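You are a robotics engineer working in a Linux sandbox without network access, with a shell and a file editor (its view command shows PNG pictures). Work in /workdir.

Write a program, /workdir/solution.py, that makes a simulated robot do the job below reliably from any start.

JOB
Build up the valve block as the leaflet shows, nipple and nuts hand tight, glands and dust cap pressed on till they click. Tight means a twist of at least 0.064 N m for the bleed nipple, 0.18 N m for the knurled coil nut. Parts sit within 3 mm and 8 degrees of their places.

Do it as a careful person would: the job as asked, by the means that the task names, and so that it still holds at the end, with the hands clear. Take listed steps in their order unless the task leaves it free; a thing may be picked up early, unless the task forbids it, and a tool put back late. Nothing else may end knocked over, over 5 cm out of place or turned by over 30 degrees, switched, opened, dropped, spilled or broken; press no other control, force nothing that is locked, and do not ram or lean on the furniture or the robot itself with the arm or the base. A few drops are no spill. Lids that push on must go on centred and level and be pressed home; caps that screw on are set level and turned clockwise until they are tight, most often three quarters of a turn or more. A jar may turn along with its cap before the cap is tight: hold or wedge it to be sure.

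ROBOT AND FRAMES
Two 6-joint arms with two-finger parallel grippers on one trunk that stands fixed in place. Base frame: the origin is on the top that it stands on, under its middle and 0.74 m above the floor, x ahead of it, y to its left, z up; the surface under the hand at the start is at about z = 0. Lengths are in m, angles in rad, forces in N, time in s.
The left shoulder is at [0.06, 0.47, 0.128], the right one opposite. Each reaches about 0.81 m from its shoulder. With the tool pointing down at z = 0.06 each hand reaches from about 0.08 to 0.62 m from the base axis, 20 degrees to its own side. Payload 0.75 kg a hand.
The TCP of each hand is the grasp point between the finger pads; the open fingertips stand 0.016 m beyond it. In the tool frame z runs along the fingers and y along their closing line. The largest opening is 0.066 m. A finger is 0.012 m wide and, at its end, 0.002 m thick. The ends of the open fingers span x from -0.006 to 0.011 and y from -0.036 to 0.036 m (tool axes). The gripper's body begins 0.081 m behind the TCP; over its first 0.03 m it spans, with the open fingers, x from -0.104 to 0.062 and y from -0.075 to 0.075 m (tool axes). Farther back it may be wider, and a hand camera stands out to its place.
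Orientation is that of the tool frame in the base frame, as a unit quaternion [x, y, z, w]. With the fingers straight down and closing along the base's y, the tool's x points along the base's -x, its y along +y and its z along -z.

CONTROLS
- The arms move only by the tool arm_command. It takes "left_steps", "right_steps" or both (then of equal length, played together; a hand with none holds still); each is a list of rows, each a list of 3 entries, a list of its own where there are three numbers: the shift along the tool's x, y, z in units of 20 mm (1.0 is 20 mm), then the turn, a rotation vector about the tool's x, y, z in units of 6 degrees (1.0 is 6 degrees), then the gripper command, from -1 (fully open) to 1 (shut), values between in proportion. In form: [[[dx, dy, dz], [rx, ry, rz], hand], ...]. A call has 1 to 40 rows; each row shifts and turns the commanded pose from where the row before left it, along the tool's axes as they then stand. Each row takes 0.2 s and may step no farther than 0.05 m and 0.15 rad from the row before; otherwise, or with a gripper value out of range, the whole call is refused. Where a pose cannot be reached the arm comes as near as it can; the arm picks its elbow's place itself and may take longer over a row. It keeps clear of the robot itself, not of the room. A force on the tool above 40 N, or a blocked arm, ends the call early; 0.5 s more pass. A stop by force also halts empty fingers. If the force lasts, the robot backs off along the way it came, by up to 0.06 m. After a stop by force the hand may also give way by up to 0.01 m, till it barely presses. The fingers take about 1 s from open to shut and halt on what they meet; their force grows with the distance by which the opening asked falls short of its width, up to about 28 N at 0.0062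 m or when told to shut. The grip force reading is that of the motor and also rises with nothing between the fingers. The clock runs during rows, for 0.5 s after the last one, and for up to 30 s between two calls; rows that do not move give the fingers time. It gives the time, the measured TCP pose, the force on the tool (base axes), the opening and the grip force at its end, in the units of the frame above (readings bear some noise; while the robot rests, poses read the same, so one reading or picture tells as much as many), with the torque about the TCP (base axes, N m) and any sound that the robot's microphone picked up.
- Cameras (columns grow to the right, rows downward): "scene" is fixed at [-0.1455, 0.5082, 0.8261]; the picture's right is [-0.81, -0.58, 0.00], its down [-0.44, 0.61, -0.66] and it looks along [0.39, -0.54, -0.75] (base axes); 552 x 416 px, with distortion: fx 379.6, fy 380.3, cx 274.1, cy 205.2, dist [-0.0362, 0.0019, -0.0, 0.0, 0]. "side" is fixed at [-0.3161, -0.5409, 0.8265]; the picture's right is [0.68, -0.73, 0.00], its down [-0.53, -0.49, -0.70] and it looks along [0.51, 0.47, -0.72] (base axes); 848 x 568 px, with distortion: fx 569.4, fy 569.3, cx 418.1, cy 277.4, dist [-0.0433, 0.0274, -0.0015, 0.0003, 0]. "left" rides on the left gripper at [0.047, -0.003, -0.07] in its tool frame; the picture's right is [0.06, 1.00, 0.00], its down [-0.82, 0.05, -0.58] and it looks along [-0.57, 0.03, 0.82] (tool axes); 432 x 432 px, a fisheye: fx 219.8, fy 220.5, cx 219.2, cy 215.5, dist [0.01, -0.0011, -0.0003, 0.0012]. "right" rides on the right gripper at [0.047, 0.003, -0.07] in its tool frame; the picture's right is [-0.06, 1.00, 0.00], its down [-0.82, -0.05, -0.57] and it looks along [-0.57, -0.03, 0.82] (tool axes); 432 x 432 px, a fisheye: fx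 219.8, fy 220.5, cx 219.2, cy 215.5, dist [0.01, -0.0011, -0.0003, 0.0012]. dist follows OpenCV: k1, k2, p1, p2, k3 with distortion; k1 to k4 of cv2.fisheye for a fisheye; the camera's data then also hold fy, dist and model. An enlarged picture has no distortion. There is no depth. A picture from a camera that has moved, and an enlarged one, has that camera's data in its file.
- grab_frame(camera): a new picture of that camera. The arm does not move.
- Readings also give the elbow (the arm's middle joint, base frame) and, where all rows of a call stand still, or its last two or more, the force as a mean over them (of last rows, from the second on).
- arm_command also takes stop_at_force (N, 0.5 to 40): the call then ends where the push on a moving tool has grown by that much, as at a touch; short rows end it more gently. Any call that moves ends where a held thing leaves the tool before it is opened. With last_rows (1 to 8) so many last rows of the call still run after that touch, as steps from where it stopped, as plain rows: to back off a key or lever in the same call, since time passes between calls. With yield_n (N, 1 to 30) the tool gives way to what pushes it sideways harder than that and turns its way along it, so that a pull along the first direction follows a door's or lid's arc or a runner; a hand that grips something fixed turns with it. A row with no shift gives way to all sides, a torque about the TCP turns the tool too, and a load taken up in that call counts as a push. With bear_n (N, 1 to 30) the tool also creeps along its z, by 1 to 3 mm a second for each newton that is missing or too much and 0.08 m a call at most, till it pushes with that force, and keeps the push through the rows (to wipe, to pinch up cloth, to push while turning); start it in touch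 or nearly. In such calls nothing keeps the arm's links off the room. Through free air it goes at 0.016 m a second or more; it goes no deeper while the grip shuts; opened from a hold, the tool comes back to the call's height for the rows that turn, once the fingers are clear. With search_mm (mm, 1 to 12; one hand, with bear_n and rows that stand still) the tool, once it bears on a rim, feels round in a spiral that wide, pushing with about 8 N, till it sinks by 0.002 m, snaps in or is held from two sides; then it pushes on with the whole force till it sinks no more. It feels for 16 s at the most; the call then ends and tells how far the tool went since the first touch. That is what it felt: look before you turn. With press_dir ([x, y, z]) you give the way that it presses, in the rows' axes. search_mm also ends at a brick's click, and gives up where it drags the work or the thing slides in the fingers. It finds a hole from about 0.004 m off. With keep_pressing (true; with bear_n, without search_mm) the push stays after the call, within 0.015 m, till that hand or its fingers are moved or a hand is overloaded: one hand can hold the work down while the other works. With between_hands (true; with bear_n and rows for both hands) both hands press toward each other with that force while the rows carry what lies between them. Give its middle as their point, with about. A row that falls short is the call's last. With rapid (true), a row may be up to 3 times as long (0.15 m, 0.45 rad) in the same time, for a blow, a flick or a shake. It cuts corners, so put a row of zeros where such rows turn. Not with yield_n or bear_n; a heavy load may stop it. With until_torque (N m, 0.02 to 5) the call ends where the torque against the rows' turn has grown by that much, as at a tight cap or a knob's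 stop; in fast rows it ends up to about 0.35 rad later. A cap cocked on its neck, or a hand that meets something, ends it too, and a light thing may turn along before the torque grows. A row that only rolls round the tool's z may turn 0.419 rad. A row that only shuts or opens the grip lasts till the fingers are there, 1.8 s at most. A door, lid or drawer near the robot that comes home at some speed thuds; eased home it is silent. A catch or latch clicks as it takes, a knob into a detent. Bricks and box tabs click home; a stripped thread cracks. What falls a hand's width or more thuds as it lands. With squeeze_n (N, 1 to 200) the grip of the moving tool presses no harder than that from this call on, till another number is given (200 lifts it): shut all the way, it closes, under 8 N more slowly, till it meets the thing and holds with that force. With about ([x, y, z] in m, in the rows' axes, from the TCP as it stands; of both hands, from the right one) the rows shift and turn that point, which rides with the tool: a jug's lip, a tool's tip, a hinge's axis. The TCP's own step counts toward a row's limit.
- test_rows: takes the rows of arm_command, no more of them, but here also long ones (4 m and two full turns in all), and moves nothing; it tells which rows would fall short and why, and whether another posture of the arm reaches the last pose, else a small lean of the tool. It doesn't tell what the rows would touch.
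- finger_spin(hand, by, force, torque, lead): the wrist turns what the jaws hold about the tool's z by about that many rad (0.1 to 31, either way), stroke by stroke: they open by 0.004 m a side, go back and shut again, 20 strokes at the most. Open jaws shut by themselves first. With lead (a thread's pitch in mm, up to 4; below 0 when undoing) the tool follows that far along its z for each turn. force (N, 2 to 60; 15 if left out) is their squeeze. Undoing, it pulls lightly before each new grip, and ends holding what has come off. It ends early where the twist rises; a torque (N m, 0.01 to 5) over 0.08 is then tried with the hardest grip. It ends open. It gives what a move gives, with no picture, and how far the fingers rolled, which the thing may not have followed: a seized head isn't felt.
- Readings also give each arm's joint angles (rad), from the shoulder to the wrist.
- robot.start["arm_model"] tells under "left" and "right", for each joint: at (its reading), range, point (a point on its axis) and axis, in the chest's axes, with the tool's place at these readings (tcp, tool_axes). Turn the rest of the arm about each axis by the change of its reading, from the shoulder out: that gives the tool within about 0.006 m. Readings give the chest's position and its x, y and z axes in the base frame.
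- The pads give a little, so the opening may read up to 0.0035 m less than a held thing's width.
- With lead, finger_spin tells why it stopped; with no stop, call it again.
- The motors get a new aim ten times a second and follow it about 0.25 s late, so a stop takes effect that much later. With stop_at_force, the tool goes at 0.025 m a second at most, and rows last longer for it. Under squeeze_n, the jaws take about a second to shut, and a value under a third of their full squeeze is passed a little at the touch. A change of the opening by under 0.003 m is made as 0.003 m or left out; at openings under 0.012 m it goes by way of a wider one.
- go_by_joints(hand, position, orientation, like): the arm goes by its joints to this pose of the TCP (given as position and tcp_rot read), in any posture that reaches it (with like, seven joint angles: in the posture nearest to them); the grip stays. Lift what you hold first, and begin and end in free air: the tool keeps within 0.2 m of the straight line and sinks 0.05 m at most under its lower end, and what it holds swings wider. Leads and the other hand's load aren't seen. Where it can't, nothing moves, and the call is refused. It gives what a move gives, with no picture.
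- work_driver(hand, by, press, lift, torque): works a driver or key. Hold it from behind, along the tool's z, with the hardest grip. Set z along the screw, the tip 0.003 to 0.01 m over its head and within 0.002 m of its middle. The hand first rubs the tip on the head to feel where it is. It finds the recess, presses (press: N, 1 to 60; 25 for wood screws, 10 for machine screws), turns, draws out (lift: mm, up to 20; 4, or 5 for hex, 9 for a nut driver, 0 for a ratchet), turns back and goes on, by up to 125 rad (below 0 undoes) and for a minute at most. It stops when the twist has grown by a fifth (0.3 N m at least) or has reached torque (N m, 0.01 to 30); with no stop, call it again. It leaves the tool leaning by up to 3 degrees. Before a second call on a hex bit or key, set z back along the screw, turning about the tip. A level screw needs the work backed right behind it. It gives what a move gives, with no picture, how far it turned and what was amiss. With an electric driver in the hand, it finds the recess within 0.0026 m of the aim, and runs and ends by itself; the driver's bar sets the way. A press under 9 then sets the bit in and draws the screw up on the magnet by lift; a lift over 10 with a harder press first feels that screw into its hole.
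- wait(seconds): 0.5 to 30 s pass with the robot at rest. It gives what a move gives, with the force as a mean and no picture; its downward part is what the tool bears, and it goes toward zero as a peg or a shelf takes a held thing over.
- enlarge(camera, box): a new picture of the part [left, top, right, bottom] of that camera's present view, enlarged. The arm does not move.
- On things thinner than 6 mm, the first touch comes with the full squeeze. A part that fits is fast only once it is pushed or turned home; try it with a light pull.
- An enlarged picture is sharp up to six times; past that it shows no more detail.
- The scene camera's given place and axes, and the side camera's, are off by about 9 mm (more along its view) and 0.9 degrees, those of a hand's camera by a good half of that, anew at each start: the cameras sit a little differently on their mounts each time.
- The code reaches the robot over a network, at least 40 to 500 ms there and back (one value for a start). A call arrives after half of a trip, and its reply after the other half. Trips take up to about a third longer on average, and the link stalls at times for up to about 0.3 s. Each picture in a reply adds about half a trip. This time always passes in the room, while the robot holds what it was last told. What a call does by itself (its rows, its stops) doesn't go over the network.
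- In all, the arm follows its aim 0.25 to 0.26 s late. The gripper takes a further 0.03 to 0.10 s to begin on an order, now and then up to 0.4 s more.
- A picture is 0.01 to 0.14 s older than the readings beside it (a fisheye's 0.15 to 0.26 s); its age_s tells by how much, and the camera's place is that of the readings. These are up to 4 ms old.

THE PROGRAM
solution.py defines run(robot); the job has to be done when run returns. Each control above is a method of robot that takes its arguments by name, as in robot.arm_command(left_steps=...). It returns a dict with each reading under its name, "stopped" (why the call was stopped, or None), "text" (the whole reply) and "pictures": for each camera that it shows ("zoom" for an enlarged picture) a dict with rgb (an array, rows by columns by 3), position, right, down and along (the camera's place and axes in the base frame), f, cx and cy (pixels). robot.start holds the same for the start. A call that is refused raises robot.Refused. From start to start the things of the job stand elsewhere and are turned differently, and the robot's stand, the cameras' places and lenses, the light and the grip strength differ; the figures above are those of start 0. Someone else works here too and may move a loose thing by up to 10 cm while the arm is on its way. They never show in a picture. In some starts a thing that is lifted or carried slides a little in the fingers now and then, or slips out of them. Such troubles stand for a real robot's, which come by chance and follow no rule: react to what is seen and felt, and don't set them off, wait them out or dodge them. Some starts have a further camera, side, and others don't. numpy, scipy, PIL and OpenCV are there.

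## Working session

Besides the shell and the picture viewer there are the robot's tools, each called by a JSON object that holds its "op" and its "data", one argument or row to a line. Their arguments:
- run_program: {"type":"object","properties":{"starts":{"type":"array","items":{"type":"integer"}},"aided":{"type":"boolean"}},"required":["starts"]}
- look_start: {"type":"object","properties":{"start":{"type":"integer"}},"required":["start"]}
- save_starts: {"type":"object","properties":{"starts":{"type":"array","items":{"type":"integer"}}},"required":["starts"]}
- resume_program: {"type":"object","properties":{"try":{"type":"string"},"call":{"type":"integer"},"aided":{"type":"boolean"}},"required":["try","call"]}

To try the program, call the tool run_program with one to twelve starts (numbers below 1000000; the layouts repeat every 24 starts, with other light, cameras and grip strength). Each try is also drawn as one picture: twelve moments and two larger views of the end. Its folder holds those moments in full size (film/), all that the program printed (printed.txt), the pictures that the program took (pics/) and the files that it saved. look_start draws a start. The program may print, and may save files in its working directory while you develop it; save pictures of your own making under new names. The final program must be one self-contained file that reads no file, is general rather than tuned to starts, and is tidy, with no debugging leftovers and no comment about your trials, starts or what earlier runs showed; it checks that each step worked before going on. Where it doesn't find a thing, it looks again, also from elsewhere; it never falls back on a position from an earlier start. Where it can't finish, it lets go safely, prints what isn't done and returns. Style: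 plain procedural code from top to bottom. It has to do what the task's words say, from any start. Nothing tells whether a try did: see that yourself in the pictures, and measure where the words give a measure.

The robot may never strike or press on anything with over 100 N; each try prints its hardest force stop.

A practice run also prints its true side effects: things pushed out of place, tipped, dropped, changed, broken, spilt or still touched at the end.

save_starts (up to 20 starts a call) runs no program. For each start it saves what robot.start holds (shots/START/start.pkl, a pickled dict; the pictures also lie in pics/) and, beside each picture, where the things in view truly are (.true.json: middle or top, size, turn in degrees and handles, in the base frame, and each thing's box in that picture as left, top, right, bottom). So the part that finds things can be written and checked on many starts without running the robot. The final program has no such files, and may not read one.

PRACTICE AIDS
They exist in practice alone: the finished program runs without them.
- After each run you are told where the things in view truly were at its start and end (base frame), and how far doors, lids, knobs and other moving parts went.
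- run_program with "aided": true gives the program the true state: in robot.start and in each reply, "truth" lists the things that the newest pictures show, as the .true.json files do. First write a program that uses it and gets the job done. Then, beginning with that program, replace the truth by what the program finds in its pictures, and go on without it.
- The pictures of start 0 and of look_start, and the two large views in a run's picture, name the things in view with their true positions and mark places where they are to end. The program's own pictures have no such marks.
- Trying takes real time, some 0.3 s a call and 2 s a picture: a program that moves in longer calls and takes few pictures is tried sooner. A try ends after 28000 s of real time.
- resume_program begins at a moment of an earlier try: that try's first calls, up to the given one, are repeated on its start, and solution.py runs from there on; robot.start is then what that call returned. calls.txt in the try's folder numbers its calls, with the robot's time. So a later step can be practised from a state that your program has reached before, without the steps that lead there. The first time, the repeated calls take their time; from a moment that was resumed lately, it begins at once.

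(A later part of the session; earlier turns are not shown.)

```bash
cd /workdir && cat src/c_vision.py src/d_room.py src/e_block.py src/f_parts.py
```

```text
# ---------------------------------------------------------------- pictures

def camera_pose(picture):
    return frame(squared_up([picture['right'], picture['down'], picture['along']]), picture['position'])


def project(picture, points):
    """Gives the pixels of points that are given in the camera's frame."""
    middle = [picture['cx'], picture['cy']]
    if picture.get('model') == 'fisheye':
        off = np.hypot(points[:, 0], points[:, 1]) + 1e-12
        angle = np.arctan2(off, points[:, 2])
        bent = angle * np.polyval([*picture['dist'][3::-1], 1], angle ** 2)
        return points[:, :2] * (bent / off)[:, None] * [picture['f'], picture['fy']] + middle
    return picture['f'] * points[:, :2] / np.maximum(points[:, 2:], 1e-4) + middle


def inside(picture, pixels, border=3):
    size = np.array(picture['rgb'].shape[1::-1])
    return ((pixels > border) & (pixels < size - 1 - border)).all(axis=-1)


def unhidden(picture, pixels):
    """Tells which pixels lie in the picture and beside the fingers."""
    seen = inside(picture, pixels)
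    u, v = np.round(pixels[seen]).astype(int).T
    seen[seen] = picture['fingers'][v, u] == 0
    return seen


def finger_outline(gap):
    """Gives the corners of the finger on the tool's +y side, for jaws that are gap apart."""
    corners = [(9, 0, 16), (-2, 0, 16), (9, 2.5, 16), (-2, 2.5, 16), (14, 2, -10), (14, 14.5, -10),
               (-15, 3, -20), (-15, 18, -20), (18, 5, -45), (18, 28, -45), (-20, 5, -45), (-20, 28, -45)]
    return np.array(corners) * MM + [0, gap / 2, 0]


def photograph(robot, hand, box):
    """Takes an enlarged picture and adds the camera's true pose and a mask of the fingers to it."""
    arm = ARM[hand]
    picture = dict(robot.enlarge(camera=hand, box=[int(round(b)) for b in box])['pictures']['zoom'])
    arm['q'] = backward(hand, camera_pose(picture) @ inverse(arm['mount']), arm['q'])
    picture['q'] = arm['q']
    picture['pose'] = true_tool(hand) @ true_mount(hand)
    picture['soft'] = cv2.GaussianBlur(np.sqrt(picture['rgb'].astype(np.float32)) * 16, (0, 0), 0.9)
    picture['fingers'] = np.zeros(picture['rgb'].shape[:2], np.uint8)
    for side in (1, -1):
        corners = finger_outline(arm['reply'][hand + '_opening']) * [1, side, 1]
        pixels = np.clip(project(picture, apply(inverse(true_mount(hand)), corners)), -9000, 9000)
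        cv2.fillConvexPoly(picture['fingers'], cv2.convexHull(pixels.astype(np.int32)), 1)
    return picture


def photograph_around(robot, hand, points, margin):
    """Takes an enlarged picture that holds these points with a margin round them."""
    local = apply(inverse(true_tool(hand) @ true_mount(hand)), points)
    pixels = project(ARM[hand]['lens'], local)
    low, high = pixels.min(axis=0), pixels.max(axis=0)
    half = (high - low).max() / 2 + margin * ARM[hand]['lens']['f'] / np.linalg.norm(local, axis=1).mean()
    half = np.clip(half, 40, 150)
    middle = np.clip((low + high) / 2, half, np.array(ARM[hand]['lens']['rgb'].shape[1::-1]) - half)
    return photograph(robot, hand, np.r_[middle - half, middle + half])


# An edge model is a function of the eye's place. It gives points on the edges that can be
# seen from there, with the edges' directions, in the thing's own frame.

def circle(x, y, z, radius, count=40):
    angle = np.arange(count) * 2 * np.pi / count
    return (np.c_[x + radius * np.cos(angle), y + radius * np.sin(angle), np.full(count, z)],
            np.c_[-np.sin(angle), np.cos(angle), np.zeros(count)])


def segment(start, end, count=8):
    start, end = np.array(start, float), np.array(end, float)
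    shares = (np.arange(count) + 0.5) / count
    return start + shares[:, None] * (end - start), np.tile((end - start) / np.linalg.norm(end - start), (count, 1))


def flanks(x, y, low, high, radius, eye, count=8):
    way = eye[:2] - [x, y]
    facing, spread = np.arctan2(way[1], way[0]), np.arccos(min(radius / np.linalg.norm(way), 1))
    return [segment([x + radius * np.cos(a), y + radius * np.sin(a), low],
                    [x + radius * np.cos(a), y + radius * np.sin(a), high], count)
            for a in (facing + spread, facing - spread)]


def hidden(points, eye, posts):
    """Tells which points lie behind upright cylinders (x, y, low, high, radius)."""
    behind = np.zeros(len(points), bool)
    way = eye - points
    for x, y, low, high, radius in posts:
        enter, leave = np.sort(np.clip((np.array([[low], [high]]) - points[:, 2]) / (way[:, 2] + 1e-12), 0, 1), axis=0)
        off = points[:, :2] - [x, y]
        nearest = np.clip(-(off * way[:, :2]).sum(1) / ((way[:, :2] ** 2).sum(1) + 1e-12), enter, leave)
        behind |= (leave > enter + 1e-4) & (np.linalg.norm(off + nearest[:, None] * way[:, :2], axis=1) < radius)
    return behind


def visible(edges, eye, posts):
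    points, directions = np.vstack([e[0] for e in edges]), np.vstack([e[1] for e in edges])
    seen = ~hidden(points, eye, posts)
    return points[seen], directions[seen]


def posts_of(kind, foot=(0, 0, 0), grown=-0.00015):
    outline = np.array(KINDS[kind]['outline']) * MM
    return [(foot[0], foot[1], foot[2] + a[1], foot[2] + b[1], min(a[0], b[0]) + grown)
            for a, b in zip(outline, outline[1:]) if b[1] > a[1]]


def key_edges(kind, eye):
    """Gives the edges that show how a part is turned: the nipple's hexagon, the coil's connector."""
    if kind == 'coil':
        corners = np.array([(7, 18.5, 36), (7, 28.8, 36), (-7, 28.8, 36), (-7, 18.5, 36)]) * MM
        return [segment(a, b) for a, b in zip(corners, corners[1:])]
    edges = []
    if kind == 'nipple':
        for facing in np.arange(6) * np.pi / 3:
            turn = rot_z(facing) * MM
            edges.append(segment(turn @ [7, -4, 20], turn @ [7, 4, 20], 6))
            edges.append(segment(turn @ [6.1, -3.5, 21], turn @ [6.1, 3.5, 21], 4))
            if (turn.T @ eye)[0] > 0.01 * MM:
                edges.append(segment(turn @ [7, -4, 9], turn @ [7, 4, 9], 6))
                edges += [segment(turn @ [7, y, 9], turn @ [7, y, 20], 4) for y in (-4.04, 4.04)]
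    return edges


def part_model(kind, sunk=-1.0, keyed=True):
    """Gives the edge model of a part that is hidden up to sunk over its foot."""
    outline = [c for c in KINDS[kind]['outline'] if kind != 'nipple' or not 6 < c[0] < 8]
    outline, rings = np.array(outline) * MM, np.array(KINDS[kind]['rings']) * MM

    def model(eye):
        edges = [circle(0, 0, z, radius, 24 + int(radius / 0.0008)) for radius, z in [*outline, *rings]]
        for a, b in zip(outline, outline[1:]):
            if a[0] == b[0] and b[1] - a[1] > 0.003:
                edges += flanks(0, 0, a[1], b[1], a[0], eye, 3 + int((b[1] - a[1]) / 0.003))
        posts = posts_of(kind)
        if kind == 'coil':
            posts[-1] = (0, 0, 0.0385, 0.0386, 0.0188)
        points, directions = visible(edges + (key_edges(kind, eye) if keyed else []), eye, posts)
        return points[points[:, 2] > sunk], directions[points[:, 2] > sunk]
    return model


def block_model(eye):
    """Gives the edges of the block that the parts fitted so far leave in sight."""
    x, y = BLOCK_HALF
    corners = [(-x, -y, BLOCK_TOP), (x, -y, BLOCK_TOP), (x, y, BLOCK_TOP), (-x, y, BLOCK_TOP)]
    edges = [segment(corners[i - 1], corners[i], 40 if i % 2 else 24) for i in range(4)]
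    edges += [circle(*bore, BLOCK_TOP, 0.0155) for bore in BORES] + [circle(*PORTS[0], BLOCK_TOP, 0.0056, 20)]
    posts = []
    for tube in TUBES:
        edges += [circle(*tube, TUBE_TOP - 0.0002, 0.0055, 24)]
        edges += flanks(*tube, BLOCK_TOP + 0.005, TUBE_TOP - 0.003, 0.008, eye)
        posts.append((*tube, BLOCK_TOP, TUBE_TOP - 0.0007, 0.0077))
    for kind, place in WORLD['fitted']:
        posts += posts_of(kind, (*place, KINDS[kind]['seat'] * MM), 0.001)
    return visible(edges, eye, posts)


def edge_normals(picture, pose, points, directions):
    pixels = project(picture, apply(pose, points))
    along = project(picture, apply(pose, points + 1e-4 * directions)) - pixels
    along /= np.linalg.norm(along, axis=1)[:, None] + 1e-12
    return pixels, np.c_[-along[:, 1], along[:, 0]]


def find_edges(picture, pixels, normals, reach):
    """Looks for an edge within reach across each pixel. Gives where it is and whether there is one."""
    steps = np.arange(-reach - 1, reach + 1.01, 0.5)
    along = np.c_[-normals[:, 1], normals[:, 0]]
    profile = 0
    for aside in (-1.5, 0, 1.5):
        grid = ((pixels + aside * along)[:, None] + steps[None, :, None] * normals[:, None]).astype(np.float32)
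        profile = profile + cv2.remap(picture['soft'], grid[..., 0], grid[..., 1], cv2.INTER_LINEAR,
                                      borderMode=cv2.BORDER_REPLICATE) / 3
    steps, slope = steps[1:-1], np.sqrt(((profile[:, 2:] - profile[:, :-2]) ** 2).mean(2))
    peaks = np.zeros_like(slope)
    peaks[:, 1:-1] = slope[:, 1:-1] * ((slope[:, 1:-1] >= slope[:, :-2]) & (slope[:, 1:-1] > slope[:, 2:]))
    liking = np.minimum(peaks, 25) ** 0.7 * np.exp(-0.5 * (steps / (0.6 * reach)) ** 2)
    best, rows = np.clip(liking.argmax(1), 1, len(steps) - 2), np.arange(len(pixels))
    a, b, c = slope[rows, best - 1], slope[rows, best], slope[rows, best + 1]
    offset = steps[best] + 0.25 * np.clip((a - c) / np.minimum(a - 2 * b + c, -1e-6), -1, 1)
    return pixels + offset[:, None] * normals, peaks[rows, best] > 2.5


def edge_maps(soft, full=8.0, spread=3):
    """Gives, for twelve directions across an edge, how clearly such an edge lies near each pixel."""
    across_x, across_y = cv2.Sobel(soft, cv2.CV_32F, 1, 0) / 8, cv2.Sobel(soft, cv2.CV_32F, 0, 1) / 8
    maps = []
    for angle in np.arange(12) * np.pi / 12:
        cos, sin = np.float32(np.cos(angle)), np.float32(np.sin(angle))
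        across = np.linalg.norm(across_x * cos + across_y * sin, axis=2)
        along = np.linalg.norm(across_y * cos - across_x * sin, axis=2)
        clear = cv2.dilate(np.clip((across - 2 * along) / full, 0, 1), np.ones((spread, spread)))
        maps.append(cv2.GaussianBlur(clear, (0, 0), 1.2))
    return maps


def direction_bins(normals):
    return np.round(np.arctan2(normals[:, 1], normals[:, 0]) / np.pi * 12).astype(int) % 12


def best_shift(picture, pose, model, reach):
    """Slides the model's edges over the picture. Gives the shift in pixels at which they match best."""
    if 'edges' not in picture:
        picture['edges'] = edge_maps(picture['soft'])
    pixels, normals = edge_normals(picture, pose, *model(inverse(pose)[:3, 3]))
    seen = unhidden(picture, pixels)
    maps = [np.pad(m, reach) for m in picture['edges']]
    match = np.zeros((2 * reach + 1, 2 * reach + 1), np.float32)
    for (u, v), k in zip(np.round(pixels[seen]).astype(int), direction_bins(normals[seen])):
        match += maps[k][v:v + 2 * reach + 1, u:u + 2 * reach + 1]
    return np.array(np.unravel_index(match.argmax(), match.shape)[::-1]) - reach


def slid(picture, pose, model, reach, ways):
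    """Moves a pose (in the camera's frame) along two of its own directions to the best match."""
    for _ in range(2):
        middle = model(inverse(pose)[:3, 3])[0].mean(axis=0)
        pixels = project(picture, apply(pose, np.vstack([middle, middle + np.array(ways) * MM])))
        amounts = np.linalg.solve((pixels[1:] - pixels[0]).T, best_shift(picture, pose, model, reach))
        pose = pose @ upright(amounts @ np.array(ways) * MM)
        reach = min(reach, 12)
    return pose


def fit(picture, pose, model, doubt, reaches=(6, 4, 3, 2, 2), expected=None):
    """Fits a pose (in the camera's frame) to the edges. Gives it and the share of edges that agree.

    doubt tells how far the pose may lie from the expected one, along and about its own axes.
    """
    expected = pose if expected is None else expected
    prior = np.diag(1 / np.array(doubt) ** 2)
    share = 0.0
    for reach in reaches:
        points, directions = model(inverse(pose)[:3, 3])
        pixels, normals = edge_normals(picture, pose, points, directions)
        seen = unhidden(picture, pixels)
        if seen.sum() < 15:
            return pose, 0.0
        found, there = find_edges(picture, pixels[seen], normals[seen], reach)
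        points, normals, found = points[seen][there], normals[seen][there], found[there]
        for narrowing in (1, 1.5, 2, 2.5):
            misses = [((project(picture, apply(nudged(pose, change), points)) - found) * normals).sum(1)
                      for change in np.vstack([np.zeros(6), np.eye(6) * 1e-5])]
            jacobian = (np.array(misses[1:]) - misses[0]).T / 1e-5
            weights = 1 / (1 + (misses[0] / max(0.5, reach * 0.4 / narrowing)) ** 2) ** 2
            away = inverse(expected) @ pose
            pull = jacobian.T @ (weights * misses[0]) + prior @ np.r_[away[:3, 3], rotvec(away[:3, :3])]
            pose = nudged(pose, -np.linalg.solve(jacobian.T @ (jacobian * weights[:, None]) + prior, pull))
        share = (np.abs(misses[0]) < 1.0).sum() / seen.sum()
    return pose, share


def top_view(picture, layer, height, corner, size, step):
    """Redraws a layer of the picture as seen from straight above, true for things at this height."""
    x, y = np.meshgrid(corner[0] + np.arange(size[0]) * step, corner[1] + np.arange(size[1]) * step)
    local = apply(inverse(picture['pose']), np.c_[x.ravel(), y.ravel(), np.full(x.size, height)])
    grid = project(picture, local).astype(np.float32).reshape(*x.shape, 2)
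    return cv2.remap(layer, grid[..., 0], grid[..., 1], cv2.INTER_LINEAR)


# ---------------------------------------------------------------- keeping clear

MAST = (np.array([0, 0, 0.087]), np.array([-0.163, 0, 0.571]))
CARRY = 0.128       # a thing or fingertip at this height passes over everything on the table


def box_points(xs, ys, zs, step=14):
    grid = np.meshgrid(*[np.linspace(a, b, int((b - a) / step) + 2) for a, b in (xs, ys)], zs)
    return np.stack(grid, axis=-1).reshape(-1, 3) * MM


BODY = np.vstack([box_points((-28, 28), (-75, 75), (-72, -111)), box_points((-106, -42), (-24, 24), (-88, -150)),
                  box_points((42, 63), (-20, 20), (-56, -95)), box_points((-35, 35), (-35, 35), (-150, -210), 30)])


def hand_points(gap):
    corners = finger_outline(gap)
    finger = np.vstack([corners] + [corners[a] + (corners[b] - corners[a]) * share for share in (0.25, 0.5, 0.75)
                                    for a, b in ((2, 5), (3, 7), (5, 9), (7, 11), (2, 3), (5, 7), (2, 7))])
    return np.vstack([finger, finger * [1, -1, 1], BODY])


def standing_things(leave_out=(), skip=None):
    """Gives all that stands on the table or the block as cylinders (x, y, top, radius)."""
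    things = [(0, 0, 0.045, 0.047), (0, 0, 0.1, 0.036)]
    for hand in HANDS:
        things += [(*ARM[hand]['shoulder'][:2], 0.02, 0.105), (*ARM[hand]['shoulder'][:2], 0.16, 0.055)]
    things += WORLD['racks']
    for part in WORLD['parts']:
        if part is not skip:
            things += [(x, y, high, radius) for x, y, _, high, radius in posts_of(part['kind'], part['foot'], 0.001)]
            if part['kind'] == 'coil':
                things.append((*part['foot'][:2], 0.036, 0.03))
    if 'block' in WORLD:
        posts = [(*tube, 0, TUBE_TOP, 0.008) for tube in TUBES]
        for kind, place in WORLD['fitted']:
            posts += posts_of(kind, (*place, KINDS[kind]['seat'] * MM), 0.001)
        things += [(*apply(WORLD['block'], [x, y, 0])[:2], high, radius)
                   for x, y, _, high, radius in posts if (x, y) not in leave_out]
    return np.array(things)


def clearance(points, things, over_block=False):
    """Gives how near the points come to the things, the block, the mast and the leaflet."""
    middle = points.mean(axis=0)
    near = things[(things[:, 2] > points[:, 2].min() - 0.03)
                  & (np.linalg.norm(things[:, :2] - middle[:2], axis=1) < things[:, 3] + 0.2)]
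    way = MAST[1] - MAST[0]
    along = np.clip((points - MAST[0]) @ way / (way @ way), 0, 1)
    least = np.linalg.norm(points - MAST[0] - along[:, None] * way, axis=1).min() - 0.03
    low = points[points[:, 2] < 0.19]
    if len(near) and len(low):
        aside = np.hypot(low[:, None, 0] - near[:, 0], low[:, None, 1] - near[:, 1]) - near[:, 3]
        least = min(least, np.maximum(aside, low[:, None, 2] - near[:, 2]).min())
    if 'block' in WORLD:
        x, y, z = apply(inverse(WORLD['block']), points).T
        if not over_block:
            least = min(least, np.max([abs(x) - BLOCK_HALF[0], abs(y) - BLOCK_HALF[1], z - BLOCK_TOP], axis=0).min(),
                        np.max([abs(x) - 0.117, abs(y) - 0.043, z - 0.009], axis=0).min())
        least = min(least, np.max([0.89 * (0.19 + 0.5 * z - y), abs(x) - 0.26, z - 0.29], axis=0).min())
    return least


def discomfort(room):
    """Turns a clearance into a cost that is nil from 25 mm on and steep under 5 mm."""
    return max(0, 0.025 - room) / 0.025 + max(0, 0.005 - room) / 0.001


def travel(robot, hand, goal, hanging=0.0, opening=None):
    """Moves up, across and down to goal by the clearest of a few ways. hanging: a load's depth under the tips."""
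    arm = ARM[hand]
    if arm['unsure']:
        go(robot, hand, within_reach(hand, shifted(true_tool(hand), [0, 0, 0.02])))
        fix_aim(robot, hand)
    here, things = true_tool(hand), standing_things()
    points = hand_points(max(arm['reply'][hand + '_opening'], opening or 0))

    def raised(pose):
        return within_reach(hand, shifted(pose, [0, 0, max(0, CARRY + hanging - apply(pose, PAD)[2])]))

    corners = [arm['q'], joints_for(hand, raised(here), arm['q']), joints_for(hand, raised(goal))]
    corners.append(joints_for(hand, goal, corners[2]))
    a, b = true_tool(hand, corners[1]), true_tool(hand, corners[2])
    detours = [[]]
    for x in (0.2, 0.25):
        for y in (0.1, 0.22):
            for share in (0, 0.5, 1):
                place = [x, y * arm['side'], max(a[2, 3], b[2, 3])]
                roll = roll_of(hand, a) + share * (roll_of(hand, b) - roll_of(hand, a))
                detours.append([joints_for(hand, frame(tool_axes(bearing(hand, place) + roll), place))])
    best = None
    for detour in detours:
        stops = [corners[1], *detour, corners[2]]
        across = [q for start, end in zip(stops, stops[1:]) for q in straight(hand, start, end)]
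        rooms = [clearance(apply(true_tool(hand, q), points), things) for q in across]
        shortfall = min(0.008, rooms[0], rooms[-1]) - min(rooms)
        if best is None or shortfall < best[0]:
            best = shortfall, across
        if shortfall < 0.002:
            break
    way = straight(hand, corners[0], corners[1], 0.015) if np.abs(corners[1] - corners[0]).max() > 0.01 else []
    way += best[1]
    if np.abs(corners[3] - corners[2]).max() > 0.001:
        way += straight(hand, corners[2], corners[3], 0.02)
    follow(robot, hand, way, opening=opening)


def viewpoint(hand, spot, height, aside, liked=None):
    """Gives a clear tool pose whose camera looks down on spot from this height and so far from aside."""
    things, points = standing_things(), hand_points(FULLY_OPEN)
    heading = bearing(hand, spot)
    roll = roll_of(hand, true_tool(hand)) if liked is None else wrap(liked - heading)
    choices = []
    for yaw in heading + np.r_[roll, np.arange(-2.7, 2.71, 0.3)]:
        axes = tool_axes(yaw)
        eye = np.r_[np.asarray(spot)[:2], 0] + rot_z(yaw) @ [-aside, 0, height]
        wanted = frame(axes, eye - axes @ ARM[hand]['mount'][:3, 3])
        pose = within_reach(hand, wanted)
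        cramped = reach_left(hand, pose) < 0 or np.linalg.norm(pose[:2, 3] - ARM[hand]['shoulder'][:2]) < 0.15
        cost = discomfort(clearance(apply(pose, points), things)) + 30 * np.linalg.norm(pose[:3, 3] - wanted[:3, 3])
        choices.append((cost + 0.2 * abs(roll_of(hand, pose) - roll) + 50 * cramped, pose))
    return min(choices, key=lambda choice: choice[0])[1]


def park(robot, hand):
    place = [0.24, 0.41 * ARM[hand]['side'], 0.27]
    roll = np.clip(roll_of(hand, true_tool(hand)), -1, 1)
    travel(robot, hand, frame(tool_axes(bearing(hand, place) + roll), place))


def make_way(robot, hand):
    """Takes the other hand aside before this one works."""
    if WORLD.get('busy') not in (None, hand):
        park(robot, WORLD['busy'])
    WORLD['busy'] = hand


# ---------------------------------------------------------------- the block and the calibration

FREE = (0.1, 0.1, 0.1, 1, 1, 1)
LEVEL = [(1, 0, 0), (0, 1, 0)]


def search_block(picture):
    """Looks for the block anywhere in the picture. Gives its pose in the camera's frame and the agreement."""
    step, corner, size, rim = 0.002, (-0.05, -0.25), 250, 60
    view = top_view(picture, picture['soft'], BLOCK_TOP, corner, (size, size), step)
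    maps = [np.pad(m, rim) for m in edge_maps(view, 12.0, 4)]
    points, directions = block_model(np.array([0, 0, 1.0]))
    flat = points[:, 2] < BLOCK_TOP + MM
    guesses = []
    for yaw in np.radians(np.arange(0, 360, 4)):
        cells = np.round((points[flat] @ rot_z(yaw).T)[:, :2] / step).astype(int) + rim
        bins = direction_bins(directions[flat] @ rot_z(yaw + np.pi / 2).T)
        match = sum(maps[k][v:v + size, u:u + size] for (u, v), k in zip(cells, bins))
        v, u = np.unravel_index(match.argmax(), match.shape)
        guesses.append((match.max(), upright([corner[0] + u * step, corner[1] + v * step, 0], yaw)))
    guesses.sort(key=lambda guess: -guess[0])
    fits = [fit(picture, inverse(picture['pose']) @ pose, block_model, FREE, (12, 10, 8, 6, 4, 3, 2, 2))
            for _, pose in guesses[:8]]
    return max(fits, key=lambda result: result[1])


def calibrate():
    """Finds the block's pose, the joints' offsets and the cameras' seats that explain all views of the block."""
    doubt = np.r_[1, 1, 10, ([0.03, 0.01, 0.01, 0.06, 0.03, 0.04] + [0.006] * 3 + [0.008] * 3) * 2]
    middle = upright([0, 0, 0.06])

    def misfit(values):
        WORLD['block'] = upright([values[0], values[1], 0], values[2])
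        ARM['left']['error'], ARM['right']['error'] = values[3:15], values[15:]
        gaps = [pose_gap(true_tool(hand, q) @ true_mount(hand) @ seen @ middle, WORLD['block'] @ middle)
                for hand, q, seen in WORLD['views']]
        gaps = np.array(gaps) / ([0.0003] * 3 + [0.0025] * 3)
        return np.r_[values / doubt, gaps.ravel()]

    values = np.r_[WORLD['block'][:2, 3], yaw_of(WORLD['block']), ARM['left']['error'], ARM['right']['error']]
    for _ in range(3):
        now = misfit(values)
        jacobian = np.array([misfit(values + change) - now for change in np.eye(27) * 1e-6]).T / 1e-6
        values = values - np.linalg.lstsq(jacobian, now, rcond=None)[0]
    return np.abs(misfit(values)[27:]).reshape(-1, 6).max(axis=1)


def view_block(robot, hand, anywhere):
    """Photographs the block and calibrates anew. Tells whether the block was seen."""
    if anywhere:
        picture = photograph(robot, hand, [65, 0, 365, 300])
        seen, share = search_block(picture)
    else:
        corners = [(x * BLOCK_HALF[0], y * BLOCK_HALF[1], BLOCK_TOP) for x in (-1, 1) for y in (-1, 1)]
        picture = photograph_around(robot, hand, apply(WORLD['block'], corners), 0.015)
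        seen = slid(picture, inverse(picture['pose']) @ WORLD['block'], block_model, 50, LEVEL)
        seen, share = fit(picture, seen, block_model, FREE, (10, 8, 6, 4, 3, 2, 2))
    if share < 0.65:
        return False
    if not WORLD['views']:
        WORLD['block'] = picture['pose'] @ seen
    WORLD['views'].append((hand, picture['q'], seen))
    misfits = calibrate()
    if misfits.max() > 6 and len(misfits) > 2:
        del WORLD['views'][misfits.argmax()]
        calibrate()
    return True


def calibrate_hand(robot, hand):
    make_way(robot, hand)
    side = ARM[hand]['side']
    for x, y in ((0.2, 0.05), (0.25, 0.08), (0.17, 0.1), (0.3, 0.1), (0.22, 0.15)):
        travel(robot, hand, frame(tool_axes(0), [x, y * side, 0.23]))
        if view_block(robot, hand, True):
            break
    else:
        raise Trouble('the valve block was not found')
    middle = apply(WORLD['block'], [0, 0, 0.06])
    heading = bearing(hand, middle)
    things, points = standing_things(), hand_points(FULLY_OPEN)
    for roll, inward, sideways in ((2.4, 0.15, 0), (1.6, 0.55, 0), (0.8, 0.25, 0.4), (0, 0.05, 0), (-0.5, 0.5, 0),
                                   (-1.2, 0.2, -0.3), (-2.3, 0.2, 0.1), (-1.5, 0.45, 0.3), (0.3, 0.3, -0.3)):
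        lean = rot(rot_z(heading) @ [sideways * -side, -inward, 0])
        for outward in np.arange(0, 0.08, 0.01):
            axes = lean @ tool_axes(heading + roll * side)
            pose = within_reach(hand, frame(axes, middle + axes @ [-0.02, 0, -0.115] + [outward, 0, outward / 3]))
            if clearance(apply(pose, points), things) > 0.025:
                travel(robot, hand, pose)
                view_block(robot, hand, False)
                break
    if sum(view[0] == hand for view in WORLD['views']) < 5:
        raise Trouble('the %s camera could not be calibrated on the block' % hand)


# ---------------------------------------------------------------- finding the parts

STANDING = (0.02, 0.02, 0.0007, 0.003, 0.003, 0.15)
RACK_TOP = 0.0305


def extent(kind, pose):
    radius, height = np.max(KINDS[kind]['outline'], axis=0) * MM
    radius = 0.03 if kind == 'coil' else radius
    return apply(pose, np.vstack([circle(0, 0, z, radius, 12)[0] for z in (0, height)]))


def best_turn(picture, kind, seen):
    """Turns a nipple or a coil about its axis to where its hexagon or its connector matches best."""
    def match(pose):
        eye = inverse(pose)[:3, 3]
        pixels, normals = edge_normals(picture, pose, *visible(key_edges(kind, eye), eye, posts_of(kind)))
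        there = unhidden(picture, pixels)
        return sum(picture['edges'][k][v, u]
                   for (u, v), k in zip(np.round(pixels[there]).astype(int), direction_bins(normals[there])))
    turns = np.radians(np.arange(-30, 30, 2) if kind == 'nipple' else np.arange(0, 360, 1.5))
    return max((seen @ upright([0, 0, 0], turn) for turn in turns), key=match)


def measure(picture, kind, foot, yaw, reach):
    """Fits a standing part near foot. Gives its pose and the share of its edges that agree."""
    sunk = RACK_TOP - MM - foot[2] if kind in ('plunger', 'nipple') and foot[2] > 0.005 else -1.0
    seen = inverse(picture['pose']) @ upright(foot, yaw)
    seen = slid(picture, seen, part_model(kind, sunk, False), reach, LEVEL)
    seen, share = fit(picture, seen, part_model(kind, sunk, False), STANDING, (5, 3, 2, 2))
    if kind in ('nipple', 'coil'):
        seen = slid(picture, best_turn(picture, kind, seen), part_model(kind, sunk), 12, LEVEL)
        seen, share = fit(picture, seen, part_model(kind, sunk), STANDING, (4, 3, 2, 2))
    return picture['pose'] @ seen, share


def survey_pictures(robot, hand):
    """Photographs the table on this hand's side from six places."""
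    make_way(robot, hand)
    side, middle = ARM[hand]['side'], WORLD['block'][0, 3]
    pictures = []
    for y, x in ((0.12, 0.14), (0.12, 0), (0.13, -0.13), (0.27, -0.13), (0.28, 0), (0.29, 0.14)):
        spot = [middle + x, y * side]
        travel(robot, hand, viewpoint(hand, spot, 0.31, 0.03, 0.0), opening=FULLY_OPEN)
        pictures.append(photograph(robot, hand, [110, 0, 330, 220]))
        note('survey', picture=pictures[-1], hand=hand)
    return pictures
```

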